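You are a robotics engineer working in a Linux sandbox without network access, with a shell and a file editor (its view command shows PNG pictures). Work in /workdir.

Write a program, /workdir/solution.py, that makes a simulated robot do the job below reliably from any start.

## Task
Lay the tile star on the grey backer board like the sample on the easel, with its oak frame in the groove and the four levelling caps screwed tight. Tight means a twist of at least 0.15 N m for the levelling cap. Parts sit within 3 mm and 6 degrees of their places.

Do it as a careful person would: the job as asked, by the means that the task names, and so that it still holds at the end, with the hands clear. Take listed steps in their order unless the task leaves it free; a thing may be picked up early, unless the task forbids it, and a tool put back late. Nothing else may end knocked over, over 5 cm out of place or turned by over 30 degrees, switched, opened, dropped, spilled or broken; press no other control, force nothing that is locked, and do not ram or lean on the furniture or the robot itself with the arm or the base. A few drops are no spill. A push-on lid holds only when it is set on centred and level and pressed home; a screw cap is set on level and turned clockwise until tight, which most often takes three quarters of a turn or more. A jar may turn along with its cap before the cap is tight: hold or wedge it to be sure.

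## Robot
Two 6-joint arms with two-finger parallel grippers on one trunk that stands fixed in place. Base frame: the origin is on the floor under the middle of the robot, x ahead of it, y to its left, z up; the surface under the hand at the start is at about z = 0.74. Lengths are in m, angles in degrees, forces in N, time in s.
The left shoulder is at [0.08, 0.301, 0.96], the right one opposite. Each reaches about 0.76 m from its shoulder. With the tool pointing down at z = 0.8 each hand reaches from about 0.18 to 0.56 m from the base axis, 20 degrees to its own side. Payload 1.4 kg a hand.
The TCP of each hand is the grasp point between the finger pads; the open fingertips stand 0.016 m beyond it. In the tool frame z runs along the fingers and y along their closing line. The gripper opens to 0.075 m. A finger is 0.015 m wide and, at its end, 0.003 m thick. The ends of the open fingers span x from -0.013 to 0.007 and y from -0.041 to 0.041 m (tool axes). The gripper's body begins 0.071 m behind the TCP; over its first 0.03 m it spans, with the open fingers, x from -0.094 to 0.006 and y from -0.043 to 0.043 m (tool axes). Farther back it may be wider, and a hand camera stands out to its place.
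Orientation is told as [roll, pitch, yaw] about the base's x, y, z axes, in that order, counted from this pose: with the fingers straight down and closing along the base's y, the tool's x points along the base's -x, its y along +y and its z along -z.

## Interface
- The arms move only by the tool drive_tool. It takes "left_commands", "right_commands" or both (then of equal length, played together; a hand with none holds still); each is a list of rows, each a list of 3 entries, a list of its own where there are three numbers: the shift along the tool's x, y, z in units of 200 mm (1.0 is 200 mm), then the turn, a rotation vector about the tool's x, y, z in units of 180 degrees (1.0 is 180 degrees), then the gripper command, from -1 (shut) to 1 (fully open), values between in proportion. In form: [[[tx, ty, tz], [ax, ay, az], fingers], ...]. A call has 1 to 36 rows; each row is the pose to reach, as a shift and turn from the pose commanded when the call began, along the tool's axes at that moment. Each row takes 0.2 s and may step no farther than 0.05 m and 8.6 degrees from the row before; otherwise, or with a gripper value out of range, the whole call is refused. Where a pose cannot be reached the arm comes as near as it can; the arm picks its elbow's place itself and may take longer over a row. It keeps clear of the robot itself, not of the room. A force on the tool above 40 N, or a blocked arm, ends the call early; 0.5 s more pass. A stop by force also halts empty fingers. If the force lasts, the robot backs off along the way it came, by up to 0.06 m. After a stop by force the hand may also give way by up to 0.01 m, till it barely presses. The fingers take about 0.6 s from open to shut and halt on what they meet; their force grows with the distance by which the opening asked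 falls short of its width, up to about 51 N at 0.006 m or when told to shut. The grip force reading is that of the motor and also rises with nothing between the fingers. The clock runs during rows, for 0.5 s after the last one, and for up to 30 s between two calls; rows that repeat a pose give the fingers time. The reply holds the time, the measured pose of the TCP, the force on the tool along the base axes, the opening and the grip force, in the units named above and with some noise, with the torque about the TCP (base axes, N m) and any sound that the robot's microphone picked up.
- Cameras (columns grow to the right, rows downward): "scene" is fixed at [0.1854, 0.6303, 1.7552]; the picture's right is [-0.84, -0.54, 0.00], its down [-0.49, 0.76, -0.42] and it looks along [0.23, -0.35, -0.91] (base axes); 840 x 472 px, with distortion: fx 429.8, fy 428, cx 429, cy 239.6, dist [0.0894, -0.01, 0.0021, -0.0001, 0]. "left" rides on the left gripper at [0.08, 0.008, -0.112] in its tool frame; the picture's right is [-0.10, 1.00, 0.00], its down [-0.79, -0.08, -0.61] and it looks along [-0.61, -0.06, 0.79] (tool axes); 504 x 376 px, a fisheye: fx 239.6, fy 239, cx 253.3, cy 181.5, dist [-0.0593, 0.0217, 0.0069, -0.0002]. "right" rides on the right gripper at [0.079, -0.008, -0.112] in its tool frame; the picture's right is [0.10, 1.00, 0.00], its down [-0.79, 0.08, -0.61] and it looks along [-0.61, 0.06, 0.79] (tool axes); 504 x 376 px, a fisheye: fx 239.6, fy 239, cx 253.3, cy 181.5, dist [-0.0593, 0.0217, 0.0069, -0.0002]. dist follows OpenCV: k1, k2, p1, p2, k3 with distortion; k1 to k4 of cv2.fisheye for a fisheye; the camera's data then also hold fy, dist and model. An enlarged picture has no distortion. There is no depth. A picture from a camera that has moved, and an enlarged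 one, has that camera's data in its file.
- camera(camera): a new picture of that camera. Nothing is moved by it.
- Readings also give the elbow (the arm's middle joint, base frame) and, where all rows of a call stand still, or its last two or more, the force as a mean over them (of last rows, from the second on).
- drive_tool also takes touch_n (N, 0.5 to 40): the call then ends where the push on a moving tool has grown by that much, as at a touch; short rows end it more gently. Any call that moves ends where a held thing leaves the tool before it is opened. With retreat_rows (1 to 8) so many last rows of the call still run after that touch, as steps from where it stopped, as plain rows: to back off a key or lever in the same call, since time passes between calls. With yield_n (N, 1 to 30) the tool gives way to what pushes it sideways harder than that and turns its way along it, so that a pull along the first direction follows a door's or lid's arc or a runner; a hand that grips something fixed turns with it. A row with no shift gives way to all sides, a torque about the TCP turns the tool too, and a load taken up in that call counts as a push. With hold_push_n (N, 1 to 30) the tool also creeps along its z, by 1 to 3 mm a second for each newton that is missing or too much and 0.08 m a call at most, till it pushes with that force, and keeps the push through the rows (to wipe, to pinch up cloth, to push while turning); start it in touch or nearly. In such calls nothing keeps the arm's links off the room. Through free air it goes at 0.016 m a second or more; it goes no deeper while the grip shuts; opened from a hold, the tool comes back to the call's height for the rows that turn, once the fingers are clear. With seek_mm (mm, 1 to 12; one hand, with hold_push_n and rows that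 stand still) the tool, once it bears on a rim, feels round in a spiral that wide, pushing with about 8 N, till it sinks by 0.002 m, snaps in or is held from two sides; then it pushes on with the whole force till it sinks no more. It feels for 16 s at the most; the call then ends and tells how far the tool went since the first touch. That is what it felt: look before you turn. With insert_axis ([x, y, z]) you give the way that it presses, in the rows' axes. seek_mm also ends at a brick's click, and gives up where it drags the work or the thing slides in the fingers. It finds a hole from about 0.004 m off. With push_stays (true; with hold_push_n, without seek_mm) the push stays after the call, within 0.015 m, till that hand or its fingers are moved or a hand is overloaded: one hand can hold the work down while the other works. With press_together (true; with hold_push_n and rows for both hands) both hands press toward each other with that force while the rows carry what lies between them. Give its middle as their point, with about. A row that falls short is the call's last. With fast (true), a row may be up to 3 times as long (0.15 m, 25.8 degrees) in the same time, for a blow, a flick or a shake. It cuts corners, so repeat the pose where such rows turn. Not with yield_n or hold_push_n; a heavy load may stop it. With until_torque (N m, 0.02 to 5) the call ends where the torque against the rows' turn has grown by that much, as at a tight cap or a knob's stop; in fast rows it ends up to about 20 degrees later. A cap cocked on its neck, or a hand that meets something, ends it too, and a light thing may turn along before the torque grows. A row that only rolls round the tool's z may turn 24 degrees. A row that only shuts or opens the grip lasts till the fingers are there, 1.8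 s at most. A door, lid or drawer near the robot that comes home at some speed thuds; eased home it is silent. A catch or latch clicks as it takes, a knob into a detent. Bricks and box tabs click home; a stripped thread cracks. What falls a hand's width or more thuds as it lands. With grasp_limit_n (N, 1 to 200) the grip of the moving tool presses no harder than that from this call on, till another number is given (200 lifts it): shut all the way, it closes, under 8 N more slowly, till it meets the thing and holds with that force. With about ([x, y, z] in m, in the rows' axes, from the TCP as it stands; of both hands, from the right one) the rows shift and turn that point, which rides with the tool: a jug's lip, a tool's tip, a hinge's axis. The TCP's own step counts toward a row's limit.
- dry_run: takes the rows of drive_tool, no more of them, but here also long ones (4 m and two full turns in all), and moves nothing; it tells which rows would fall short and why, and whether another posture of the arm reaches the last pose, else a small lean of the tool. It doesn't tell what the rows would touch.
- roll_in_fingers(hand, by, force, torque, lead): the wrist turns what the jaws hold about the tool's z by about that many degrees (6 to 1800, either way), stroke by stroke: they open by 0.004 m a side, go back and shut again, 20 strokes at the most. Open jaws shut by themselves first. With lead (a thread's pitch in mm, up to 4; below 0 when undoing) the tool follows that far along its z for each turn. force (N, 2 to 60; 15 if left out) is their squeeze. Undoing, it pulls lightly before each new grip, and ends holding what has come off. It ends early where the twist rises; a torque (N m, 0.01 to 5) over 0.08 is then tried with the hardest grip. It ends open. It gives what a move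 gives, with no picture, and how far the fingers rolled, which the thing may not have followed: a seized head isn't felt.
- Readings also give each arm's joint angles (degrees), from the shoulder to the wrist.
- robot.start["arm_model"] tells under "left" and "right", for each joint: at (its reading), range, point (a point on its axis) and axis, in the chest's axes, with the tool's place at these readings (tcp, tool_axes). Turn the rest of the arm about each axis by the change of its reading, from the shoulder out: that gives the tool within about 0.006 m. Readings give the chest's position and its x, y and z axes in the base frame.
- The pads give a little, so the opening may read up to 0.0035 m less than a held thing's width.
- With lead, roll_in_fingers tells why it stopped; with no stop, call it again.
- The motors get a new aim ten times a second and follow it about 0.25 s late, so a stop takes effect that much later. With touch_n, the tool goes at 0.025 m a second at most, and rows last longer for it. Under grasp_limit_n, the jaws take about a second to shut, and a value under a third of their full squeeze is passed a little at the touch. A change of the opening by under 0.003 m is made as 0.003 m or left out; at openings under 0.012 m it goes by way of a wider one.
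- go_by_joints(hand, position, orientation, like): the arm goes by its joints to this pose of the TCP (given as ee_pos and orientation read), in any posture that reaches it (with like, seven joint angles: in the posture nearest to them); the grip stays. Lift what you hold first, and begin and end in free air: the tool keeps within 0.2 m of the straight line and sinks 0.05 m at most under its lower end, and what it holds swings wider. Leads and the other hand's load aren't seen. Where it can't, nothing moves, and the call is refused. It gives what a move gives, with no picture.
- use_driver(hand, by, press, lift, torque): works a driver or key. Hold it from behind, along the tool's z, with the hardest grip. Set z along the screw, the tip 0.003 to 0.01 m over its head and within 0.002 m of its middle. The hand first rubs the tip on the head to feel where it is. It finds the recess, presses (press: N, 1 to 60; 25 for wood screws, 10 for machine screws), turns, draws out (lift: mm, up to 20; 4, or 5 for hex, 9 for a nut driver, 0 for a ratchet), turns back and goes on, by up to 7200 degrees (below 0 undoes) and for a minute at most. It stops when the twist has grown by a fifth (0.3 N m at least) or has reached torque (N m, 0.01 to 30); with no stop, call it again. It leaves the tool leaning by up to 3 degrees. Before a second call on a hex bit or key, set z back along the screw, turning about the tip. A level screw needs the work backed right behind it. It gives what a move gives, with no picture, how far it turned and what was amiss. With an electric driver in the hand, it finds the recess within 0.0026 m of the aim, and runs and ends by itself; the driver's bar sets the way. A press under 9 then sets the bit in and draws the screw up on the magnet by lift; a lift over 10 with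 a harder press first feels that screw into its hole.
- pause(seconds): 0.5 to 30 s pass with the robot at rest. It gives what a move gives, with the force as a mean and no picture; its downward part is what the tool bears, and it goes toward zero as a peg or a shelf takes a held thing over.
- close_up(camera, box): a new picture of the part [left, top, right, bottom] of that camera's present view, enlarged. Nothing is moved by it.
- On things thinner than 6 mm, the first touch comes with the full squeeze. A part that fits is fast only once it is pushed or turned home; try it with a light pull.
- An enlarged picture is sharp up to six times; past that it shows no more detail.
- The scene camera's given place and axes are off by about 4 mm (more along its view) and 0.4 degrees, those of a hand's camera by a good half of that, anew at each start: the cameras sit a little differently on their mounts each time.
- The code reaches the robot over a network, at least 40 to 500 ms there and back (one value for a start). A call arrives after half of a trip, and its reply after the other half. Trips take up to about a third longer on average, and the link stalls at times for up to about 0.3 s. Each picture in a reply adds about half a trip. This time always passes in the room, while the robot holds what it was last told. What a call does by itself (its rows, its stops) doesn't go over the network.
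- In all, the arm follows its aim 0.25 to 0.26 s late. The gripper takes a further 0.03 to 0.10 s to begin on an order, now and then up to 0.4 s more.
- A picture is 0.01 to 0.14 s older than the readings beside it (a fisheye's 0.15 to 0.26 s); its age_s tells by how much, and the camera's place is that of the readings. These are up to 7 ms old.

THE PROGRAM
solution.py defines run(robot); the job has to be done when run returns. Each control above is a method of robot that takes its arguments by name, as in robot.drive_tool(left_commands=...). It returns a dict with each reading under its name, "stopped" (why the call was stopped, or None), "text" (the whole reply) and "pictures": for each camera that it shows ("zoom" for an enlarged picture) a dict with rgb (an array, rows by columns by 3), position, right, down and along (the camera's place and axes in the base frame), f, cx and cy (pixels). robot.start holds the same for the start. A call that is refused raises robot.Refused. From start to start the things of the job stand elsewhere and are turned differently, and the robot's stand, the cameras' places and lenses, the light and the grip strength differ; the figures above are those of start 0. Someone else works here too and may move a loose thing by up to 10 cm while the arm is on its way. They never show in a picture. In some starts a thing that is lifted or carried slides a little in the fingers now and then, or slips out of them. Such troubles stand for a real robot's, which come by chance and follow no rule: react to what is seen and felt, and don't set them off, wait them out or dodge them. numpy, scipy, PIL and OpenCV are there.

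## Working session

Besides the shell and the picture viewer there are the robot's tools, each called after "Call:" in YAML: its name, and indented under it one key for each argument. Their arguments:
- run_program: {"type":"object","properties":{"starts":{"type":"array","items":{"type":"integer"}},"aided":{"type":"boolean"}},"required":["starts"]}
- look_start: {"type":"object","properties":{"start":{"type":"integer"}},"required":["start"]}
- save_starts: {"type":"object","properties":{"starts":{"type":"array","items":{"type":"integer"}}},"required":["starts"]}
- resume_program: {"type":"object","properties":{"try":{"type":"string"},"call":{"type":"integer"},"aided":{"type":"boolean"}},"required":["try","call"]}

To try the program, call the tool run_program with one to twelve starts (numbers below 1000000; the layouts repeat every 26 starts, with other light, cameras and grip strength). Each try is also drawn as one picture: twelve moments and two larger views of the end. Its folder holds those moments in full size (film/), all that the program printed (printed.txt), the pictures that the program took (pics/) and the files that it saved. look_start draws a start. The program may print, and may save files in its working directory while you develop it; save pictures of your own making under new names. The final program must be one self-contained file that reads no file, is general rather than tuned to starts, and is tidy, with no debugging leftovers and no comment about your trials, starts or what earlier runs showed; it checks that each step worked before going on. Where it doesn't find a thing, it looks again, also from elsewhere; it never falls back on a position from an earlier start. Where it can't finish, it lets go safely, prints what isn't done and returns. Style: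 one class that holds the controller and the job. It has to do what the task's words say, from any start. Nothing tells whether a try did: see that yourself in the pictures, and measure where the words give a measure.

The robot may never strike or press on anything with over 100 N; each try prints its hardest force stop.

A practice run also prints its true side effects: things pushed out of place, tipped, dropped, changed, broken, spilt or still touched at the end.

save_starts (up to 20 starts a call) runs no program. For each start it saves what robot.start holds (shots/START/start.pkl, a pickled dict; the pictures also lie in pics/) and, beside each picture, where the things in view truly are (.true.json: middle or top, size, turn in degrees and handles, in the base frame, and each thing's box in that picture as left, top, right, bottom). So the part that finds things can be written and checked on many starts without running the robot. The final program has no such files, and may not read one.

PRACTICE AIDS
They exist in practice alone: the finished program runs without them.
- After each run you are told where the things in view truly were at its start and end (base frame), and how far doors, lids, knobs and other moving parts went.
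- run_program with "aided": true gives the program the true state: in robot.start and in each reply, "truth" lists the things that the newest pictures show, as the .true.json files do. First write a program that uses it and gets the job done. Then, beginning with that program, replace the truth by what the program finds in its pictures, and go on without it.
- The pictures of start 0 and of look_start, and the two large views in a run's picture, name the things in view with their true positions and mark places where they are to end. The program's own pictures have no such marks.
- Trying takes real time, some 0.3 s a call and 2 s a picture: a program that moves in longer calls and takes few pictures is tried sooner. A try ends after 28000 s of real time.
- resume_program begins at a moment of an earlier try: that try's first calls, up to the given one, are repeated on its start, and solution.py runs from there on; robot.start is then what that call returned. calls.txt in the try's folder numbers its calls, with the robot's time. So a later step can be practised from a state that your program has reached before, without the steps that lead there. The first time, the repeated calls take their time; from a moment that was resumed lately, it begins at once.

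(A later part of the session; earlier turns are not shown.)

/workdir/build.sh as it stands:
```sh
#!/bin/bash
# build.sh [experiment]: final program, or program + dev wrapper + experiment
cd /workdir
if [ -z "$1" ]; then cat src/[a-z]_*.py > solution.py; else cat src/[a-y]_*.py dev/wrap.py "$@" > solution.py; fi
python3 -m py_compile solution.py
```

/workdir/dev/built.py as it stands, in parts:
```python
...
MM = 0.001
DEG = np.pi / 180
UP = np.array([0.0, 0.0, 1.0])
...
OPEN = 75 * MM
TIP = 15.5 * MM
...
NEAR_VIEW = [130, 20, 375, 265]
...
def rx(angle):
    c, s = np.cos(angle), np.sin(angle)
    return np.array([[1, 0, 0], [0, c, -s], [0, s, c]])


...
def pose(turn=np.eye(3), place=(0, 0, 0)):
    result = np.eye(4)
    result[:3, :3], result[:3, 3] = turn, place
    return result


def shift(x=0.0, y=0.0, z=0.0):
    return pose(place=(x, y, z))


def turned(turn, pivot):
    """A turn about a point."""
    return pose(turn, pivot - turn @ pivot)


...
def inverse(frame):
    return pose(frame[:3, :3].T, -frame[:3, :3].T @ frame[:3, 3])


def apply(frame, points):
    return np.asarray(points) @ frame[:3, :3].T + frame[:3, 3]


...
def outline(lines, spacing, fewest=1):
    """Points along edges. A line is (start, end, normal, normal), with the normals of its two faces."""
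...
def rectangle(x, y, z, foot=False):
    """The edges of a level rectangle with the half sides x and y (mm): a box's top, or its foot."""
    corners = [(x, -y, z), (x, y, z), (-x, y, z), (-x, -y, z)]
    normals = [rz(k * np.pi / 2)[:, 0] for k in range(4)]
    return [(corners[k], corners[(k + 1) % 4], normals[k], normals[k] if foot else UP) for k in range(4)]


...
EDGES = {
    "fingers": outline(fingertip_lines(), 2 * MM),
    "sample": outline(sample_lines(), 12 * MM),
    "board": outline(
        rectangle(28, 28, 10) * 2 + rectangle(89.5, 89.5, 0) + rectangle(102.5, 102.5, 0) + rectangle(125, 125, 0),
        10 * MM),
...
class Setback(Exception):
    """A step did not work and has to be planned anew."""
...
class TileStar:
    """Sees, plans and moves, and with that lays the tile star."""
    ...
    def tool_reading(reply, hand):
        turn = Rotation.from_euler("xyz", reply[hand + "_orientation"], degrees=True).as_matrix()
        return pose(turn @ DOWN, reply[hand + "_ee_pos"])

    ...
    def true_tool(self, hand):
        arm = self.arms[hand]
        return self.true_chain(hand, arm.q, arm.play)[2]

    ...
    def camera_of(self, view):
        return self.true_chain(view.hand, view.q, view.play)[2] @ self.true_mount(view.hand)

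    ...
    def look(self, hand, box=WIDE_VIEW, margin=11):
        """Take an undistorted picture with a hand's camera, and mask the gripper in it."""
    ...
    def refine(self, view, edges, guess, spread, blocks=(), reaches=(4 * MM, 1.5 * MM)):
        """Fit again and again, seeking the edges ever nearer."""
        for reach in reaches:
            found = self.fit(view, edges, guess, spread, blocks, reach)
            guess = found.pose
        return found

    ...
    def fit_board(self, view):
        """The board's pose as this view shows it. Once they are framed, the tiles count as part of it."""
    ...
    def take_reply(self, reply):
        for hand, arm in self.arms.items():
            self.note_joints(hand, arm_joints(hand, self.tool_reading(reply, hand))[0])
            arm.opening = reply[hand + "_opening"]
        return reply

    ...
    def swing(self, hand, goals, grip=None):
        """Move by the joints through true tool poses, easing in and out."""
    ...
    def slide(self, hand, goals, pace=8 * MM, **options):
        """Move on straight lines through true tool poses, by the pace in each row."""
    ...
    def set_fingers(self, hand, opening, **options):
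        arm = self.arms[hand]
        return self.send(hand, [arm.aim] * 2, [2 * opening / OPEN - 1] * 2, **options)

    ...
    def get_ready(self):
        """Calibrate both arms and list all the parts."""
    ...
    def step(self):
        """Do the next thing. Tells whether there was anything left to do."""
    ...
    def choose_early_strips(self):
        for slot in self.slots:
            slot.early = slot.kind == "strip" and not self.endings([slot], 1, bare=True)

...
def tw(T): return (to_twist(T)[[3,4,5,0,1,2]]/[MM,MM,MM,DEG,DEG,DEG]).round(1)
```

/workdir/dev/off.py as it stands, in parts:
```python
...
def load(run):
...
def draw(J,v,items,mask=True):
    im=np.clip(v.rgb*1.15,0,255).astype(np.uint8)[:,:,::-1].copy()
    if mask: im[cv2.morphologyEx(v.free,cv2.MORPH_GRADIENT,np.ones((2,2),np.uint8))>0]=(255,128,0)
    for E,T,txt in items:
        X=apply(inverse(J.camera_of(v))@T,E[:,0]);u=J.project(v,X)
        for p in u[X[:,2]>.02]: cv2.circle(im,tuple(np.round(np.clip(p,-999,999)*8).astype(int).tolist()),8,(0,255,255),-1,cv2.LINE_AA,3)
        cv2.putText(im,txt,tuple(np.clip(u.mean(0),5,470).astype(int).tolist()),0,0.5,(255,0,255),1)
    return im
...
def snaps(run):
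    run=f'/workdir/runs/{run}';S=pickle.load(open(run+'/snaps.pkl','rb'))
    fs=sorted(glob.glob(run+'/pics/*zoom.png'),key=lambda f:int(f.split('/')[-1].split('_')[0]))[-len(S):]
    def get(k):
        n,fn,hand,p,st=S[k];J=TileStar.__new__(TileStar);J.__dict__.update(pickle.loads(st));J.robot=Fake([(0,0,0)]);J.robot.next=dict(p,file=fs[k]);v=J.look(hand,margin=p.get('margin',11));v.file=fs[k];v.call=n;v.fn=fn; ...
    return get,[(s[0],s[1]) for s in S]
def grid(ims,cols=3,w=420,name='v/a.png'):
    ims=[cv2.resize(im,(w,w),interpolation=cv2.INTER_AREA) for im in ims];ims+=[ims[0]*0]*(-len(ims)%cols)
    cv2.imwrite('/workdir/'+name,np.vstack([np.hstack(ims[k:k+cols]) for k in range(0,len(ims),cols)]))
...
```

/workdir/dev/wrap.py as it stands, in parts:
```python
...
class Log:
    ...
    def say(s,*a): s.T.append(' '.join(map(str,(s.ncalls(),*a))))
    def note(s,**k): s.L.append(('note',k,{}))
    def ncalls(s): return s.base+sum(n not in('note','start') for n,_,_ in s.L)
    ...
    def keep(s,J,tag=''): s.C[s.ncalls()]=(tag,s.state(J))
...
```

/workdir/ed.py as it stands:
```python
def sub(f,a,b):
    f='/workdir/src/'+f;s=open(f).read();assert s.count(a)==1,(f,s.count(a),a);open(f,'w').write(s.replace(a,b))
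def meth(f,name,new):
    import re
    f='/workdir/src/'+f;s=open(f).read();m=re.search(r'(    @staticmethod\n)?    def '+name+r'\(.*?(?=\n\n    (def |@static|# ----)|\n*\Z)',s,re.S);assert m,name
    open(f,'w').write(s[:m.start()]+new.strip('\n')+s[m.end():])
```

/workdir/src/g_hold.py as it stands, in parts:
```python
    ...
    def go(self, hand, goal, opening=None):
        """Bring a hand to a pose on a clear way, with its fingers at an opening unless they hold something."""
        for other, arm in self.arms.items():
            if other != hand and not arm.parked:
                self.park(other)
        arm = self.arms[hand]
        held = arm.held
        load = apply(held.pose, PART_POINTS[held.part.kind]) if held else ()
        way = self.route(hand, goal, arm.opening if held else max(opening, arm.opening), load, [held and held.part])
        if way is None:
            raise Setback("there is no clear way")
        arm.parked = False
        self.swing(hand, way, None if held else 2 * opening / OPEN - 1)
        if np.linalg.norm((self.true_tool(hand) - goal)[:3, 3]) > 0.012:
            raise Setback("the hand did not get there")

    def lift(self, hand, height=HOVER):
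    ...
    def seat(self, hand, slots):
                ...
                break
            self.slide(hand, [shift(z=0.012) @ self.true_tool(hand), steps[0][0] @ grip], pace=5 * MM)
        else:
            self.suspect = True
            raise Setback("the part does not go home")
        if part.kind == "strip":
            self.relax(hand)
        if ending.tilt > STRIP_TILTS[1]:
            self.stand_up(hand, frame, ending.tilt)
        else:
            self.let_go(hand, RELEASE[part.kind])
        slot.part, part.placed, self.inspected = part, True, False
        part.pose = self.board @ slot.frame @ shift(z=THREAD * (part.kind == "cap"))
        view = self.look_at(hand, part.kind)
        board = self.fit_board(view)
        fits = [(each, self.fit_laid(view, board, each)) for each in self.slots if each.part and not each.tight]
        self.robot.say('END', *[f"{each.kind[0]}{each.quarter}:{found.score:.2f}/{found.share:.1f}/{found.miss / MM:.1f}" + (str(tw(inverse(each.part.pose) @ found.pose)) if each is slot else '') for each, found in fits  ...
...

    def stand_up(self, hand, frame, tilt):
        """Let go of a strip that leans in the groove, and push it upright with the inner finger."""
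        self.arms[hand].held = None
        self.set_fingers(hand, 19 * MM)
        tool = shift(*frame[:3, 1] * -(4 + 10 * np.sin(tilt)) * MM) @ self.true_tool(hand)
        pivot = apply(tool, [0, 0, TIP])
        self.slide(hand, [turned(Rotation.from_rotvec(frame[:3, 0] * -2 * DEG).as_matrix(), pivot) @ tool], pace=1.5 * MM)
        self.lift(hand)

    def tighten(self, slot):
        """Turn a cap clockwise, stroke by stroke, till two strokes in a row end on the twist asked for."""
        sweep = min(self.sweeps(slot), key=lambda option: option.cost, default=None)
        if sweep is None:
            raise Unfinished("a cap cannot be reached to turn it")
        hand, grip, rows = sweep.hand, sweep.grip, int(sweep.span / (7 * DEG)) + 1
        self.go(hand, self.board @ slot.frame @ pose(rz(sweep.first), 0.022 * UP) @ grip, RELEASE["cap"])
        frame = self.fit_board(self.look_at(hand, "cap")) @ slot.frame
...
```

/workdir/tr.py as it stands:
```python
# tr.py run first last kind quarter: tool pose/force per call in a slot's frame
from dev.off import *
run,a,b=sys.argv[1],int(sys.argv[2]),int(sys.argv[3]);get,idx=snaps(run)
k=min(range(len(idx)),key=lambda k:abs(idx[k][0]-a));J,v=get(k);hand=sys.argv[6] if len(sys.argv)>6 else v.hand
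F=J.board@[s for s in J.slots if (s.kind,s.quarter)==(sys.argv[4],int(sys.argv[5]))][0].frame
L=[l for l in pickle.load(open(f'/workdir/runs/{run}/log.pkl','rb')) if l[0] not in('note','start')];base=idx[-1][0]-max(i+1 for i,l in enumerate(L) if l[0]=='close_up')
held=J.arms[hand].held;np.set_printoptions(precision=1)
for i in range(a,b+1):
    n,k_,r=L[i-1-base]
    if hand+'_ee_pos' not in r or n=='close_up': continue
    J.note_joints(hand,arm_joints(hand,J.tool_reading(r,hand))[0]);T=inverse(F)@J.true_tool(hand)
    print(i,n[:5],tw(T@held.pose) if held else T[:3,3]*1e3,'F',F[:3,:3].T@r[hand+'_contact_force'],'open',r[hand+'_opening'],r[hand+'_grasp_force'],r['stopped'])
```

Call:
resume_program:
  try: "023_start4"
  call: 58

```text
start 4: the program ran to its end; ended at 287 s after 77 calls; force stops 0; side effects: none; picture: runs/026_start4/film.png
truly, at the start (base frame, m): blue and white tile middle [0.384, 0.159, 0.745], turned -96.0 degrees; green and white tile middle [0.758, -0.355, 0.745], turned 156.0 degrees; oak frame strip middle [0.531, 0.169, 0.752], turned 164.0 degrees; blue and white tile middle [0.395, 0.023, 0.745], turned -52.0 degrees; green and white tile middle [0.643, -0.539, 0.745], turned -130.0 degrees; oak frame strip middle [0.525, -0.365, 0.752], turned 78.0 degrees; blue and white tile middle [0.566, 0.261, 0.745], turned 41.0 degrees; green and white tile middle [0.389, -0.132, 0.745], turned -54.0 degrees; oak frame strip middle [0.696, 0.075, 0.752], turned 178.0 degrees; blue and white tile middle [0.45, 0.29, 0.745], turned -154.0 degrees; green and white tile middle [0.722, -0.222, 0.745], turned 175.0 degrees; oak frame strip middle [0.597, -0.325, 0.752], turned -93.0 degrees; levelling cap middle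 [0.508, 0.393, 0.751], turned 85.0 degrees; levelling cap middle [0.408, -0.284, 0.751], turned 157.0 degrees; levelling cap middle [0.78, 0.205, 0.751], turned 73.0 degrees; levelling cap middle [0.375, -0.215, 0.751], turned -114.0 degrees
truly, at the end (base frame, m): blue and white tile middle [0.565, -0.154, 0.761], turned -180.0 degrees; green and white tile middle [0.758, -0.355, 0.745], turned 156.0 degrees; oak frame strip middle [0.531, 0.169, 0.752], turned 164.0 degrees; blue and white tile middle [0.502, -0.091, 0.761], turned 91.0 degrees; green and white tile middle [0.643, -0.539, 0.745], turned -130.0 degrees; oak frame strip middle [0.652, -0.083, 0.762], turned 90.0 degrees; blue and white tile middle [0.565, -0.027, 0.761], turned 0.0 degrees; green and white tile middle [0.389, -0.132, 0.745], turned -54.0 degrees; oak frame strip middle [0.696, 0.075, 0.752], turned 178.0 degrees; blue and white tile middle [0.45, 0.29, 0.745], turned -154.0 degrees; green and white tile middle [0.722, -0.222, 0.745], turned 175.0 degrees; oak frame strip middle [0.595, -0.33, 0.752], turned -92.0 degrees; levelling cap middle [0.508, 0.393, 0.751], turned 85.0 degrees; levelling cap middle [0.408, -0.284, 0.751], turned 157.0 degrees; levelling cap middle [0.78, 0.205, 0.751], turned 73.0 degrees; levelling cap middle [0.375, -0.215, 0.751], turned -114.0 degrees
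65 Setback the hand did not get there
```

```bash
cd /workdir && cat runs/026_start4/say.txt | cut -c1-250
```

```text
60 seen 0.86 1.0 [ 0.3 -0.3 -3.2  0.   0.  -0. ]
62 down [-1.2  0.3 -0.4]
64 SEAT strip 0 right 36 20 4.4
65 !! Setback the hand did not get there
70 seen 0.73 1.0 [ 0.3  0.4 -2.6  0.   0.   0.1]
72 seen 0.73 1.0 [-1.5 -0.4 -0.7  0.   0.  -0.3]
74 down [-1.7  0.3 -1. ]
76 SEAT strip 0 right 42 20 4.2
78 held 0.91 0.91 [ 0.7 -0.4  0.8  0.4 -0.3 -0.4]
78 board 0.41 0.59 [ 6.2  3.3  0.9  0.5 -0.2 -1.7]
80 miss [ 1.  -3.2 -0.1 -0.7 -0.  -0.4]
85 board 0.89 0.5 [ 1.8  0.7 -1.   0.   0.5 -0. ]
85 END s0:0.61/0.8/6.6[-2.8  3.5 -4.8 -0.5  0.   0.1]
89 board 0.93 0.8 [0.4 0.4 0.5 0.3 0.  0. ]
89 board 0.89 0.86 [1.4 0.8 0.4 0.2 0.2 0.1]
89 INSPECT s0:0.77/0.4/2.5,0.55/0.6/10.0
91 seen 0.97 1.0 [-0.3  1.4  3.2  0.   0.   0.5]
93 down [-0.3  0.4 -0.5]
95 SEAT blue 2 right 0 0 1.5
98 held 0.84 0.84 [-0.6 -0.4  0.6  0.4 -0.6 -0.1]
98 board 0.85 0.39 [ 2.4 -0.2  0.3  0.1  0.1 -0. ]
100 miss [ 0.3 -0.4 -0.3 -0.1 -0.3 -0.2]
103 board 0.81 0.45 [2.  0.  0.3 0.1 0.  0.1]
103 END b2:0.94/1.0/3.1[ 2.5  0.9 -0.3  0.1  0.   0.6]
106 seen 0.97 1.0 [-2.   0.8  4.7  0.   0.   0. ]
108 down [0.3 0.2 0.4]
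110 SEAT blue 3 right 36 0 1.2
112 held 0.94 0.94 [-0.7  0.8  0.1  0.7  0.8  0. ]
112 board 0.91 0.19 [-0.7  0.7 -1.5  0.1  0.5 -0.1]
114 miss [-1.1  0.4  0.3  0.   0.1 -0. ]
117 board 0.72 0.4 [-1.2  2.9 -0.7  0.2  0.2  0.2]
117 END b3:0.97/1.0/2.9[ 2.9  0.5 -0.2  0.2 -0.2  0.1] s0:0.75/0.6/8.2
121 board 0.9 0.78 [0.4 0.9 0.5 0.4 0.  0.1]
121 board 0.87 0.85 [1.  0.5 0.  0.1 0.2 0.1]
121 INSPECT b2:0.97/1.0/2.6,0.97/1.0/2.8 b3:0.96/1.0/3.5,0.95/1.0/2.6 s0:0.76/0.4/2.5,0.55/0.6/9.4
124 seen 0.95 1.0 [-0.4 -0.5 -0.9  0.   0.   0.1]
126 down [-0.9  0.1 -1. ]
128 SEAT blue 1 left 42 0 1.7
130 held 0.91 0.91 [-0.6 -0.  -0.7  0.2 -0.5  0.5]
130 board 0.79 0.37 [ 0.5 -0.6 -0.1 -0.1  0.4 -0.1]
132 miss [-1.1  0.3 -0.1  0.1  0.3  0.2]
135 board 0.71 0.45 [ 0.2 -1.1  0.8 -0.1  0.4 -0.1]
135 END b1:0.93/1.0/1.8[ 1.6 -0.  -0.  -0.4 -0.1  0.3] s0:0.46/0.6/11.3
```

```bash
cd /workdir && cat sv.py sp.py; OMP_NUM_THREADS=1 python3 tr.py 026_start4 78 84 strip 0; M=0 C=3 W=420 OMP_NUM_THREADS=1 python3 sv.py 026_start4 78 85 89; ls runs/026_start4/film | head -20
```

```text
# sv.py run call... : pictures of looks at these calls, with the model overlaid
from dev.off import *
run=sys.argv[1];get,idx=snaps(run);ims=[]
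for c in sys.argv[2:]:
    k=min(range(len(idx)),key=lambda k:abs(idx[k][0]-int(c)));J,v=get(k);items=[]
    h=J.arms[v.hand].held
    if h: items.append((EDGES[h.part.kind],J.true_tool(v.hand)@h.pose,''))
    if os.environ.get('M'):
        items+=[(EDGES['board'],J.board,'')]+[(EDGES[p.kind],p.pose,'') for p in J.parts if not(h and p is h.part)]
    im=draw(J,v,items,mask=False);cv2.putText(im,f'{v.call} {v.fn}',(5,25),0,.8,(0,255,0),2);ims.append(im)
grid(ims,cols=int(os.environ.get('C',3)),w=int(os.environ.get('W',400)))
# sp.py run first count [cols] [w]: raw pictures of a run (by order), as a grid
from dev.off import *
fs=sorted(glob.glob(f'/workdir/runs/{sys.argv[1]}/pics/*zoom.png'),key=lambda f:int(f.split('/')[-1].split('_')[0]));a=int(sys.argv[2]);fs=fs[a:][:int(sys.argv[3])];ims=[]
for f in fs:
    im=cv2.imread(f);im=np.clip(im*(120/max(np.median(im),30)),0,255).astype(np.uint8);cv2.putText(im,f.split('/')[-1].split('_')[0],(5,35),0,1.2,(0,255,0),2);ims.append(im)
grid(ims,int(sys.argv[4]) if len(sys.argv)>4 else 4,int(sys.argv[5]) if len(sys.argv)>5 else 300)
79 drive [ -6.4  -1.8  31.2 -20.1   0.1   0.4] F [ 0.2  1.  -1. ] open 0.0107 50.4 None
80 drive [  0.3  -2.6   2.2 -21.    0.2  -0.1] F [ 0.2 -1.8  2.8] open 0.0107 49.8 None
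81 drive [  0.9  -2.8   2.2 -21.2   0.1  -0. ] F [-2.3 11.8  0.1] open 0.0107 49.4 None
82 drive [  0.7  -2.2   1.3 -21.3   0.1  -0.1] F [ 0.1 -0.5 -0.2] open 0.0187 0.1 None
83 drive [ -0.   -8.1  -2.8 -22.9   0.2  -0. ] F [-1.1  4.2  0.3] open 0.0187 0.1 None
84 drive [ -0.2  -7.9  28.6 -22.8   0.2  -0.1] F [ 0.3 -1.1 -0.9] open 0.0187 0.0 None
00_102s.png
01_112s.png
02_128s.png
03_138s.png
04_159s.png
05_171s.png
06_197s.png
07_207s.png
08_234s.png
09_249s.png
10_283s.png
11_287s.png
```

View /workdir/v/a.png

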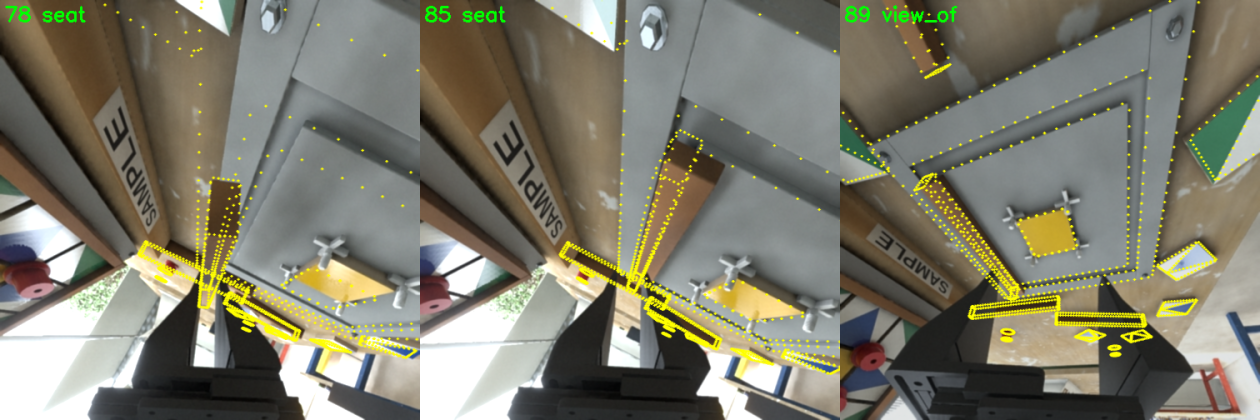

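```bash
cd /workdir && cat > dev/e20.py <<'E'
def from_snap(rb,run,snap,call,aimcall=None):
    S=pickle.load(open(f'/workdir/runs/{run}/snaps.pkl','rb'));s=[s for s in S if s[0]==snap][-1]
    J=TileStar.__new__(TileStar);J.__dict__.update(pickle.loads(s[4]));J.robot=rb;rb.base=call;J.take_reply(rb.start)
    if aimcall:
        L=[l for l in pickle.load(open(f'/workdir/runs/{run}/log.pkl','rb')) if l[0] not in('note','start')];base=S[-1][0]-max(i+1 for i,l in enumerate(L) if l[0]=='close_up')
        J.arms[s[2]].aim=J.tool_reading(L[aimcall-1-base][2],s[2])
    return J,s[2]
def main(rb):
    J,h=from_snap(rb,'026_start4',78,81,80);a=J.arms[h];F=J.board@J.slots[8].frame;P=a.held.pose;a.held=None
    def see(t): J.look(h,NEAR_VIEW);rb.say(t,tw(inverse(F)@J.true_tool(h)@P))
    see('relaxed');J.set_fingers(h,19*MM);see('19');J.set_fingers(h,34*MM);see('34')
    T=J.true_tool(h);back=F[:3,:3]@rx(-20*DEG)[:,2]
    J.slide(h,[shift(*back*0.012)@T],pace=4*MM);see('12');J.slide(h,[shift(*back*0.035)@T],pace=5*MM);see('35')
    rb.pause(seconds=2);see('end')
E
./build.sh dev/e20.py
```

```text
(no output)
```

Call:
resume_program:
  try: "026_start4"
  call: 81

```text
start 4: the program ran to its end; ended at 166 s after 11 calls; force stops 0; side effects: none; picture: runs/027_start4/film.png
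truly, at the start (base frame, m): blue and white tile middle [0.384, 0.159, 0.745], turned -96.0 degrees; green and white tile middle [0.758, -0.355, 0.745], turned 156.0 degrees; oak frame strip middle [0.531, 0.169, 0.752], turned 164.0 degrees; blue and white tile middle [0.395, 0.023, 0.745], turned -52.0 degrees; green and white tile middle [0.643, -0.539, 0.745], turned -130.0 degrees; oak frame strip middle [0.525, -0.365, 0.752], turned 78.0 degrees; blue and white tile middle [0.566, 0.261, 0.745], turned 41.0 degrees; green and white tile middle [0.389, -0.132, 0.745], turned -54.0 degrees; oak frame strip middle [0.696, 0.075, 0.752], turned 178.0 degrees; blue and white tile middle [0.45, 0.29, 0.745], turned -154.0 degrees; green and white tile middle [0.722, -0.222, 0.745], turned 175.0 degrees; oak frame strip middle [0.597, -0.325, 0.752], turned -93.0 degrees; levelling cap middle [0.508, 0.393, 0.751], turned 85.0 degrees; levelling cap middle [0.408, -0.284, 0.751], turned 157.0 degrees; levelling cap middle [0.78, 0.205, 0.751], turned 73.0 degrees; levelling cap middle [0.375, -0.215, 0.751], turned -114.0 degrees
truly, at the end (base frame, m): blue and white tile middle [0.384, 0.159, 0.745], turned -96.0 degrees; green and white tile middle [0.758, -0.355, 0.745], turned 156.0 degrees; oak frame strip middle [0.531, 0.169, 0.752], turned 164.0 degrees; blue and white tile middle [0.395, 0.023, 0.745], turned -52.0 degrees; green and white tile middle [0.643, -0.539, 0.745], turned -130.0 degrees; oak frame strip middle [0.513, -0.372, 0.746], turned 76.0 degrees; blue and white tile middle [0.566, 0.261, 0.745], turned 41.0 degrees; green and white tile middle [0.389, -0.132, 0.745], turned -54.0 degrees; oak frame strip middle [0.696, 0.075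, 0.752], turned 178.0 degrees; blue and white tile middle [0.45, 0.29, 0.745], turned -154.0 degrees; green and white tile middle [0.722, -0.222, 0.745], turned 175.0 degrees; oak frame strip middle [0.597, -0.325, 0.752], turned -93.0 degrees; levelling cap middle [0.508, 0.393, 0.751], turned 85.0 degrees; levelling cap middle [0.408, -0.284, 0.751], turned 157.0 degrees; levelling cap middle [0.78, 0.205, 0.751], turned 73.0 degrees; levelling cap middle [0.375, -0.215, 0.751], turned -114.0 degrees
```

```bash
cd /workdir; cat runs/027_start4/say.txt; sed -n '60,86p' runs/026_start4/calls.txt | tr '\n' ';'; echo; sed -n '60,95p' runs/027_start4/calls.txt | tr '\n' ';'; OMP_NUM_THREADS=1 python3 sp.py 027_start4 -6 6 6 220
```

```text
82 relaxed [-361.3  146.    10.1    0.7    7.3  -16.9]
84 19 [-361.3  146.1   10.1    0.8    7.3  -16.9]
86 34 [-361.3  146.1   10.1    0.8    7.3  -16.9]
87 STOP None ['right hand out of reach, approached as far as the arm can: row 3 (row 3: joint 4 at its end (1 is at the shoulder); short by 0.032 m and 3.0 degrees)']
88 12 [-436.2  203.1   38.     5.8    8.8  -21.7]
90 35 [-360.6  159.8   38.5    1.5    7.3  -16.9]
92 end [-360.4  160.1   38.9    1.5    7.3  -16.8]
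60 111.9 s close_up;61 113.9 s drive_tool;62 115.6 s drive_tool;63 116.9 s drive_tool;64 119.2 s drive_tool;65 123.4 s drive_tool;66 127.6 s drive_tool;67 130.4 s drive_tool;68 131.5 s drive_tool;69 134.0 s drive_tool;70 134.1 s close_up;71 137.9 s drive_tool;72 138.1 s close_up;73 140.1 s drive_tool;74 141.7 s drive_tool;75 143.0 s drive_tool;76 145.3 s drive_tool;77 149.0 s drive_tool;78 149.2 s close_up;79 151.0 s drive_tool;80 158.5 s drive_tool;81 159.7 s drive_tool;82 160.9 s drive_tool;83 162.8 s drive_tool;84 165.3 s drive_tool;85 165.5 s close_up;86 171.4 s drive_tool;
60 111.9 s close_up;61 113.9 s drive_tool;62 115.6 s drive_tool;63 116.9 s drive_tool;64 119.2 s drive_tool;65 121.2 s drive_tool;66 123.6 s drive_tool;67 126.5 s drive_tool;68 127.8 s drive_tool;69 130.2 s drive_tool;70 130.4 s close_up;71 134.0 s drive_tool;72 134.2 s close_up;73 136.2 s drive_tool;74 137.8 s drive_tool;75 139.1 s drive_tool;76 141.4 s drive_tool;77 142.9 s drive_tool;78 143.1 s close_up;79 144.9 s drive_tool;80 152.4 s drive_tool;81 153.5 s drive_tool;82 153.6 s close_up;83 155.0 s drive_tool;84 155.2 s close_up;85 156.5 s drive_tool;86 156.7 s close_up;87 158.1 s drive_tool;88 158.2 s close_up;89 162.8 s drive_tool;90 162.9 s close_up;91 165.7 s pause;92 165.8 s close_up;
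```

View /workdir/v/a.png

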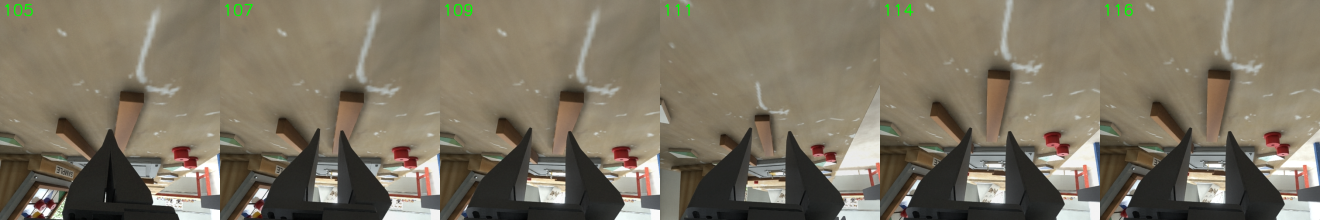

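```bash
cd /workdir && cat > lg.py <<'E'
# lg.py run call : reply text of a call
from dev.off import *
run=sys.argv[1];get,idx=snaps(run)
A=pickle.load(open(f'/workdir/runs/{run}/log.pkl','rb'));L=[l for l in A if l[0] not in('note','start')];base=idx[-1][0]-max(i+1 for i,l in enumerate(L) if l[0]=='close_up')
for c in sys.argv[2:]:
    n,k,r=L[int(c)-1-base];print(c,n,{a:(len(b) if isinstance(b,list) else b) for a,b in k.items()},r['stopped']);print(' '.join(l for l in r['text'].split('\n') if not any(w in l for w in('elbow','chest','moment','picture','left_' if 'right_commands' in k else 'right_')))[:700])
    i=[j for j,l in enumerate(A) if l[2] is r][0]
    if A[i+1][0]=='note': a=A[i+1][1];print('goal',a['path'][-1]/DEG,'\ncmd ',a['cmd']/DEG,'\ngot ',a['q']/DEG)
E
OMP_NUM_THREADS=1 python3 lg.py 026_start4 65
```

```text
65 drive_tool {'right_commands': 17} None
time: 123.4 right_ee_pos: [0.6614, -0.1141, 0.8279] right_orientation: [-25.0, -31.8, 105.6] right_contact_force: [0.5, -1.0, 1.5] right_opening: 0.0107 right_grasp_force: 50.0 right_joint angles: [13.1, 73.7, 0.0, 27.6, 51.2, 60.3, -77.9] right joints allow a turn about the tool's z of: [0.0, -40.0]
goal [12.9161 75.749  27.1965 52.1011 29.6633 77.7711] 
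cmd  [13.2082 75.2521 27.2735 51.782  29.5667 77.5779] 
got  [13.0694 73.6302 27.7652 51.096  29.7211 77.8713]
```

```bash
cd /workdir
python3 - <<'E'
from ed import *
sub('g_hold.py','''        self.swing(hand, way, None if held else 2 * opening / OPEN - 1)
        if np.linalg.norm((self.true_tool(hand) - goal)[:3, 3]) > 0.012:
            raise Setback("the hand did not get there")
''','''        for stops in (way, [goal]):
            self.swing(hand, stops, None if held else 2 * opening / OPEN - 1)
            off = np.linalg.norm((self.true_tool(hand) - goal)[:3, 3])
            if not 0.008 < off < 0.025:
                break
        if off > 0.012:
            raise Setback("the hand did not get there")
''')
meth('g_hold.py','stand_up','''
    def stand_up(self, hand, frame, tilt):
        """Let go of a strip that leans in the groove, and push it upright with the inner finger, near its top."""
        self.arms[hand].held = None
        self.set_fingers(hand, 21 * MM)
        self.robot.peek(self, hand, frame, 'open')
        tool, outward = self.true_tool(hand), -frame[:3, 1]
        roll = Rotation.from_rotvec(frame[:3, 0] * -3 * DEG).as_matrix()
        raised = shift(*frame[:3, :3] @ rx(-tilt)[:, 2] * 5 * MM) @ turned(roll, apply(tool, [0, 0, TIP])) @ tool
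        self.slide(hand, [raised], pace=1.5 * MM)
        self.robot.peek(self, hand, frame, 'raised')
        self.slide(hand, [shift(*outward * (4.5 + 20 * np.sin(tilt)) * MM) @ raised], pace=1 * MM)
        self.robot.peek(self, hand, frame, 'pushed')
        self.slide(hand, [shift(*outward * 5 * MM + UP * 2 * MM) @ raised, shift(z=0.025) @ raised], pace=3 * MM)
        self.robot.peek(self, hand, frame, 'up')
''')
E
python3 - <<'E'
s=open('/workdir/dev/wrap.py').read()
s=s.replace("    def note(s,","    def peek(s,J,h,F,t): J.look(h,[150,40,355,245]);s.say('peek',t,apply(inverse(F)@J.true_tool(h),[0.006,0,TIP])/MM)\n    def note(s,")
open('/workdir/dev/wrap.py','w').write(s)
E
cat > dev/e21.py <<'E'
def main(rb):
    J=TileStar(rb);J.get_ready();J.choose_early_strips()
    for k in range(9):
        rb.keep(J)
        if J.slots[8].part: break
        try: J.step()
        except Setback as e: print('Setback',e)
E
./build.sh dev/e21.py
```

```text
(no output)
```

Call:
run_program:
  starts: [6,11,17]

```text
start 6: the program ran to its end; ended at 137 s after 79 calls; force stops 0; side effects: none; picture: runs/028_start6/film.png
truly, at the start (base frame, m): blue and white tile middle [0.399, 0.101, 0.745], turned -67.0 degrees; green and white tile middle [0.677, -0.318, 0.745], turned 90.0 degrees; oak frame strip middle [0.589, 0.252, 0.752], turned -96.0 degrees; blue and white tile middle [0.48, 0.445, 0.745], turned -53.0 degrees; green and white tile middle [0.43, -0.2, 0.745], turned -173.0 degrees; oak frame strip middle [0.589, -0.23, 0.752], turned -85.0 degrees; blue and white tile middle [0.598, 0.464, 0.745], turned 175.0 degrees; green and white tile middle [0.565, -0.489, 0.745], turned 55.0 degrees; oak frame strip middle [0.753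, 0.26, 0.752], turned 105.0 degrees; blue and white tile middle [0.393, 0.234, 0.745], turned -133.0 degrees; green and white tile middle [0.51, -0.315, 0.745], turned 13.0 degrees; oak frame strip middle [0.712, -0.116, 0.752], turned -95.0 degrees; levelling cap middle [0.515, 0.268, 0.751], turned -56.0 degrees; levelling cap middle [0.557, -0.404, 0.751], turned 49.0 degrees; levelling cap middle [0.393, 0.356, 0.751], turned 122.0 degrees; levelling cap middle [0.404, -0.299, 0.751], turned 148.0 degrees
truly, at the end (base frame, m): blue and white tile middle [0.399, 0.101, 0.745], turned -67.0 degrees; green and white tile middle [0.677, -0.318, 0.745], turned 90.0 degrees; oak frame strip middle [0.658, 0.017, 0.765], turned -90.0 degrees; blue and white tile middle [0.48, 0.445, 0.745], turned -53.0 degrees; green and white tile middle [0.43, -0.2, 0.745], turned -173.0 degrees; oak frame strip middle [0.589, -0.23, 0.752], turned -85.0 degrees; blue and white tile middle [0.598, 0.464, 0.745], turned 175.0 degrees; green and white tile middle [0.565, -0.489, 0.745], turned 55.0 degrees; oak frame strip middle [0.753, 0.26, 0.752], turned 105.0 degrees; blue and white tile middle [0.393, 0.234, 0.745], turned -133.0 degrees; green and white tile middle [0.51, -0.315, 0.745], turned 13.0 degrees; oak frame strip middle [0.712, -0.116, 0.752], turned -95.0 degrees; levelling cap middle [0.515, 0.268, 0.751], turned -56.0 degrees; levelling cap middle [0.557, -0.404, 0.751], turned 49.0 degrees; levelling cap middle [0.393, 0.356, 0.751], turned 122.0 degrees; levelling cap middle [0.404, -0.299, 0.751], turned 148.0 degrees

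start 11: the program ran to its end; ended at 162 s after 79 calls; force stops 0; side effects: none; picture: runs/028_start11/film.png
truly, at the start (base frame, m): blue and white tile middle [0.396, 0.045, 0.745], turned 141.0 degrees; green and white tile middle [0.403, -0.113, 0.745], turned -86.0 degrees; oak frame strip middle [0.593, 0.279, 0.752], turned -80.0 degrees; blue and white tile middle [0.392, 0.278, 0.745], turned -107.0 degrees; green and white tile middle [0.424, -0.422, 0.745], turned 167.0 degrees; oak frame strip middle [0.529, -0.313, 0.752], turned -84.0 degrees; blue and white tile middle [0.637, 0.453, 0.745], turned -26.0 degrees; green and white tile middle [0.64, -0.202, 0.745], turned -107.0 degrees; oak frame strip middle [0.765, 0.184, 0.752], turned 6.0 degrees; blue and white tile middle [0.469, 0.364, 0.745], turned 94.0 degrees; green and white tile middle [0.727, -0.247, 0.745], turned 21.0 degrees; oak frame strip middle [0.636, -0.369, 0.752], turned 106.0 degrees; levelling cap middle [0.446, 0.132, 0.751], turned 97.0 degrees; levelling cap middle [0.425, -0.245, 0.751], turned 175.0 degrees; levelling cap middle [0.499, 0.233, 0.751], turned -127.0 degrees; levelling cap middle [0.38, -0.301, 0.751], turned -73.0 degrees
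truly, at the end (base frame, m): blue and white tile middle [0.396, 0.045, 0.745], turned 141.0 degrees; green and white tile middle [0.403, -0.113, 0.745], turned -86.0 degrees; oak frame strip middle [0.593, 0.279, 0.752], turned -80.0 degrees; blue and white tile middle [0.392, 0.278, 0.745], turned -107.0 degrees; green and white tile middle [0.424, -0.422, 0.745], turned 167.0 degrees; oak frame strip middle [0.657, -0.033, 0.762], turned 90.0 degrees; blue and white tile middle [0.637, 0.453, 0.745], turned -26.0 degrees; green and white tile middle [0.64, -0.202, 0.745], turned -107.0 degrees; oak frame strip middle [0.765, 0.184, 0.752], turned 6.0 degrees; blue and white tile middle [0.469, 0.364, 0.745], turned 94.0 degrees; green and white tile middle [0.727, -0.247, 0.745], turned 21.0 degrees; oak frame strip middle [0.636, -0.369, 0.752], turned 106.0 degrees; levelling cap middle [0.446, 0.132, 0.751], turned 97.0 degrees; levelling cap middle [0.425, -0.245, 0.751], turned 175.0 degrees; levelling cap middle [0.499, 0.233, 0.751], turned -127.0 degrees; levelling cap middle [0.38, -0.301, 0.751], turned -73.0 degrees

start 17: the program ran to its end; ended at 171 s after 79 calls; force stops 0; side effects: none; picture: runs/028_start17/film.png
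truly, at the start (base frame, m): blue and white tile middle [0.405, 0.102, 0.745], turned 174.0 degrees; green and white tile middle [0.44, -0.192, 0.745], turned -124.0 degrees; oak frame strip middle [0.619, 0.313, 0.752], turned 50.0 degrees; blue and white tile middle [0.404, 0.344, 0.745], turned -69.0 degrees; green and white tile middle [0.623, -0.18, 0.745], turned 12.0 degrees; oak frame strip middle [0.639, -0.477, 0.752], turned -2.0 degrees; blue and white tile middle [0.669, 0.187, 0.745], turned -80.0 degrees; green and white tile middle [0.689, -0.309, 0.745], turned -27.0 degrees; oak frame strip middle [0.749, 0.266, 0.752], turned -75.0 degrees; blue and white tile middle [0.424, 0.237, 0.745], turned -67.0 degrees; green and white tile middle [0.401, -0.459, 0.745], turned 159.0 degrees; oak frame strip middle [0.496, -0.382, 0.752], turned -171.0 degrees; levelling cap middle [0.514, 0.232, 0.751], turned -172.0 degrees; levelling cap middle [0.366, -0.259, 0.751], turned -84.0 degrees; levelling cap middle [0.486, 0.498, 0.751], turned -4.0 degrees; levelling cap middle [0.516, -0.278, 0.751], turned -81.0 degrees
truly, at the end (base frame, m): blue and white tile middle [0.405, 0.102, 0.745], turned 174.0 degrees; green and white tile middle [0.44, -0.192, 0.745], turned -124.0 degrees; oak frame strip middle [0.657, 0.013, 0.762], turned -90.0 degrees; blue and white tile middle [0.404, 0.344, 0.745], turned -69.0 degrees; green and white tile middle [0.623, -0.18, 0.745], turned 12.0 degrees; oak frame strip middle [0.639, -0.477, 0.752], turned -2.0 degrees; blue and white tile middle [0.669, 0.187, 0.745], turned -80.0 degrees; green and white tile middle [0.689, -0.309, 0.745], turned -27.0 degrees; oak frame strip middle [0.749, 0.266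, 0.752], turned -75.0 degrees; blue and white tile middle [0.424, 0.237, 0.745], turned -67.0 degrees; green and white tile middle [0.401, -0.459, 0.745], turned 159.0 degrees; oak frame strip middle [0.496, -0.382, 0.752], turned -171.0 degrees; levelling cap middle [0.514, 0.232, 0.751], turned -172.0 degrees; levelling cap middle [0.366, -0.259, 0.751], turned -84.0 degrees; levelling cap middle [0.486, 0.498, 0.751], turned -4.0 degrees; levelling cap middle [0.516, -0.278, 0.751], turned -81.0 degrees
```

```bash
cd /workdir; for s in 6 11 17; do echo == $s; grep -v -E "seen|down" runs/028_start$s/say.txt | cut -c1-200; done; cat > mp.py <<'E'
# mp.py w n run... : last n raw pictures of several runs, a row each
from dev.off import *
w,n=int(sys.argv[1]),int(sys.argv[2]);ims=[]
for run in sys.argv[3:]:
  for f in sorted(glob.glob(f'/workdir/runs/{run}/pics/*zoom.png'),key=lambda f:int(f.split('/')[-1].split('_')[0]))[-n:]:
    im=cv2.imread(f);ims.append(np.clip(im*(120/max(np.median(im),30)),0,255).astype(np.uint8))
grid(ims,n,w)
E
OMP_NUM_THREADS=1 python3 mp.py 260 5 028_start6 028_start11 028_start17
```

```text
== 6
64 SEAT strip 0 left 42 20 4.1
67 held 0.84 0.84 [ 1.3  0.4  1.4 -0.2 -0.3 -0.2]
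67 board 0.85 0.59 [ 0.7 -0.1 -0.9 -0.1  0.4 -0.1]
69 miss [-0.9 -0.5  1.3 -0.1  0.2  0. ]
72 peek open [23.42  3.98 14.21]
74 peek raised [24.23  5.39 16.91]
76 peek pushed [23.78 -1.65 15.71]
78 peek up [21.5   6.73 40.15]
79 board 0.75 0.6 [ 0.  -0.9 -0.5 -0.2  0.4 -0.1]
79 END s0:0.64/1.0/10.0[ 5.6  6.7  4.2 -0.4 -0.2  0.1]
== 11
64 SEAT strip 0 right 42 20 3.8
67 held 0.91 0.91 [ 0.7  0.3 -0.3  0.1  0.   0.3]
67 board 0.87 0.58 [ 0.8  0.5 -0.6  0.1  0.5 -0.1]
69 miss [ 2.2  0.  -0.  -0.1 -0.3  0. ]
72 peek open [-23.08   6.93  13.05]
74 peek raised [-23.15   8.62  14.99]
76 peek pushed [-22.04  -1.39  17.57]
78 peek up [-23.76   8.13  39.56]
79 board 0.85 0.47 [ 0.9  0.3 -0.4  0.2  0.5 -0.1]
79 END s0:0.48/0.9/8.9[ 5.5  6.2 -2.4 -0.5  0.2 -0.2]
== 17
64 SEAT strip 0 left 47 20 3.7
67 held 0.78 0.78 [-0.3  0.4  0.1 -0.   0.  -0.1]
67 board 0.82 0.38 [ 0.6 -0.8 -1.1 -0.2  0.6 -0.2]
69 miss [-3.5 -0.4  1.3 -0.4  0.2  0.1]
72 peek open [22.19  4.59 19.66]
74 peek raised [21.47  6.1  21.77]
76 peek pushed [20.7  -5.31 25.06]
78 peek up [21.92  5.88 45.61]
79 board 0.7 0.59 [ 0.3 -0.5 -0.4 -0.2  0.5 -0. ]
79 END s0:0.49/0.9/17.5[13.5 -9.   6.2 -0.5 -0.2  0.2]
```

View /workdir/v/a.png

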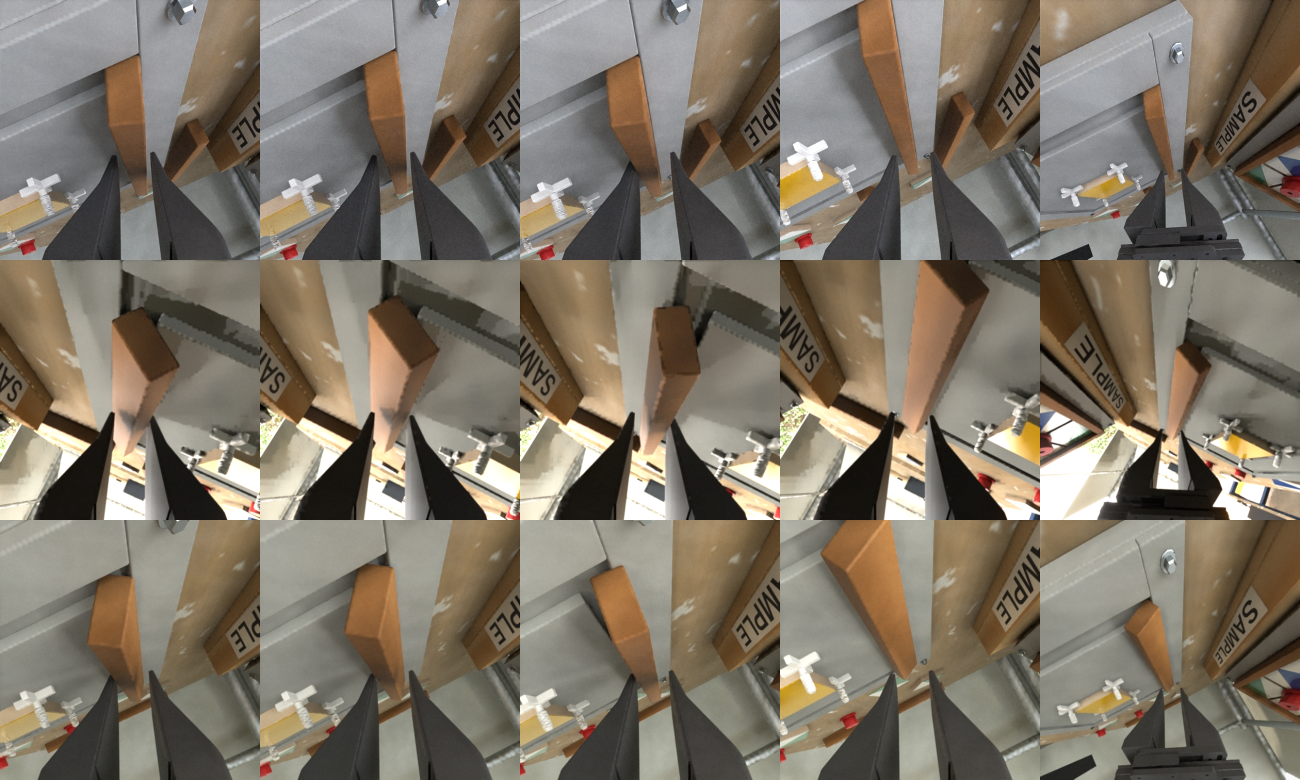

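```bash
cd /workdir && cat > t40.py <<'E'
from dev.off import *
np.set_printoptions(precision=1)
ims=[]
for run in sys.argv[1:]:
    get,idx=snaps(run);k0=[k for k,(c,f) in enumerate(idx) if f=='seat'][-2];J0,v0=get(k0);B=J0.fit_board(v0);F=B@J0.slots[8].frame;print(run)
    for k in range(k0,len(idx)):
        J,v=get(k);best=None
        if k==k0: G=[J.true_tool(v.hand)@J.arms[v.hand].held.pose]
        else: G=[F@shift(0,y*MM,z*MM)@pose(rx(-a*DEG))@shift(z=-.012) for a in range(-10,75,10) for y in(-2,2,6) for z in(11,14,17)]
        for g in G:
            f=J.refine(v,EDGES['strip'],g,[4*DEG,.5*DEG,.5*DEG,2*MM,2*MM,2*MM],reaches=(2*MM,1*MM))
            if best is None or f.score*min(f.share,.6)>best.score*min(best.share,.6): best=f
        T=inverse(F)@best.pose;e=np.sign((inverse(F)@J.camera_of(v))[0,3])*.095
        print(' ',idx[k][0],'%.2f'%best.score,tw(T),'near end C',apply(T,[e,.006,0])[1:]/MM,'O',apply(T,[e,-.006,0])[1:]/MM,'far C',apply(T,[-e,.006,0])[1:]/MM)
        if k0<k<k0+5: ims.append(draw(J,v,[(EDGES['strip'],best.pose,''),(outline(rectangle(89.5,89.5,0)+rectangle(102.5,102.5,0),3*MM),B,'')],False))
grid(ims[4:8],4,330)
E
OMP_NUM_THREADS=1 python3 t40.py 028_start6 028_start11 028_start17
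```

```text
028_start6
  67 0.85 [ -4.9  -2.   40.  -21.   -0.5  -0.1] near end C [ 3.6 38.7] O [-7.6 43. ] far C [ 3.5 37. ]
  72 0.74 [ -2.3  -1.3   3.2 -20.2   0.   -0. ] near end C [4.3 1.1] O [-6.9  5.2] far C [4.3 1.1]
  74 0.74 [ -1.6  -0.5   3.7 -20.2  -0.1  -0.1] near end C [5.1 1.7] O [-6.2  5.8] far C [5.2 1.5]
  76 0.66 [  6.8  -0.3   5.  -16.6  -0.9  -0.1] near end C [5.5 4.7] O [-6.   8.1] far C [5.5 1.9]
  78 0.74 [  1.6  -0.1   4.9 -18.   -0.5  -0.1] near end C [5.7 4. ] O [-5.8  7.7] far C [5.6 2.2]
  79 0.76 [  2.3   0.1   5.  -17.9  -0.7  -0.1] near end C [5.9 4.4] O [-5.6  8.1] far C [5.8 2. ]
028_start11
  67 0.91 [ -7.9  -1.9  34.2 -20.1   0.3   0.5] near end C [ 3.1 32.7] O [-8.2 36.8] far C [ 4.5 31.5]
  72 0.72 [  1.9  -4.    4.3 -53.    0.2   0.1] near end C [-0.4 -0. ] O [-7.6  9.6] far C [-0.5 -0.9]
  74 0.63 [  1.6  -5.7   4.9 -60.8   0.1   0.1] near end C [-2.8 -0.2] O [-8.7 10.2] far C [-2.7 -0.5]
  76 0.73 [  4.7  -7.2   3.3 -35.9  -0.7  -0.1] near end C [-2.5 -1.4] O [-12.2   5.6] far C [-2.1  1. ]
  78 0.71 [  2.2  -6.6   4.6 -63.6  -0.3  -0.1] near end C [-4.  -1.2] O [-9.3  9.6] far C [-3.9 -0.3]
  79 0.75 [  1.7  -6.8   4.6 -63.7   0.1  -0.1] near end C [-3.9 -0.7] O [-9.3 10. ] far C [-4.4 -0.8]
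028_start17
  67 0.78 [ -6.   -1.5  34.8 -20.2  -0.5   0.1] near end C [ 4.5 33.4] O [-6.8 37.6] far C [ 3.8 32. ]
  72 0.59 [ -0.4  -3.2   4.9 -65.4  -0.3   0.1] near end C [-0.3 -0.4] O [-5.3 10.6] far C [-1.2 -0.8]
  74 0.64 [ -4.7  -3.4   3.8 -40.2  -0.1   0.4] near end C [ 1.8 -0.1] O [-7.3  7.6] far C [ 0.5 -0. ]
  76 0.67 [-3.1 -3.6  5.5 -7.5  0.1 -0.3] near end C [1.8 4.7] O [-10.1   6.2] far C [3.  4.8]
  78 0.78 [ -4.7  -6.5   5.5 -64.2  -0.1   0.3] near end C [-3.4 -0. ] O [-8.6 10.8] far C [-4.3  0.3]
  79 0.78 [ -4.4  -6.3   5.1 -63.6   0.1   0.4] near end C [-3.2 -0.8] O [-8.6 10. ] far C [-4.1  0.2]
```

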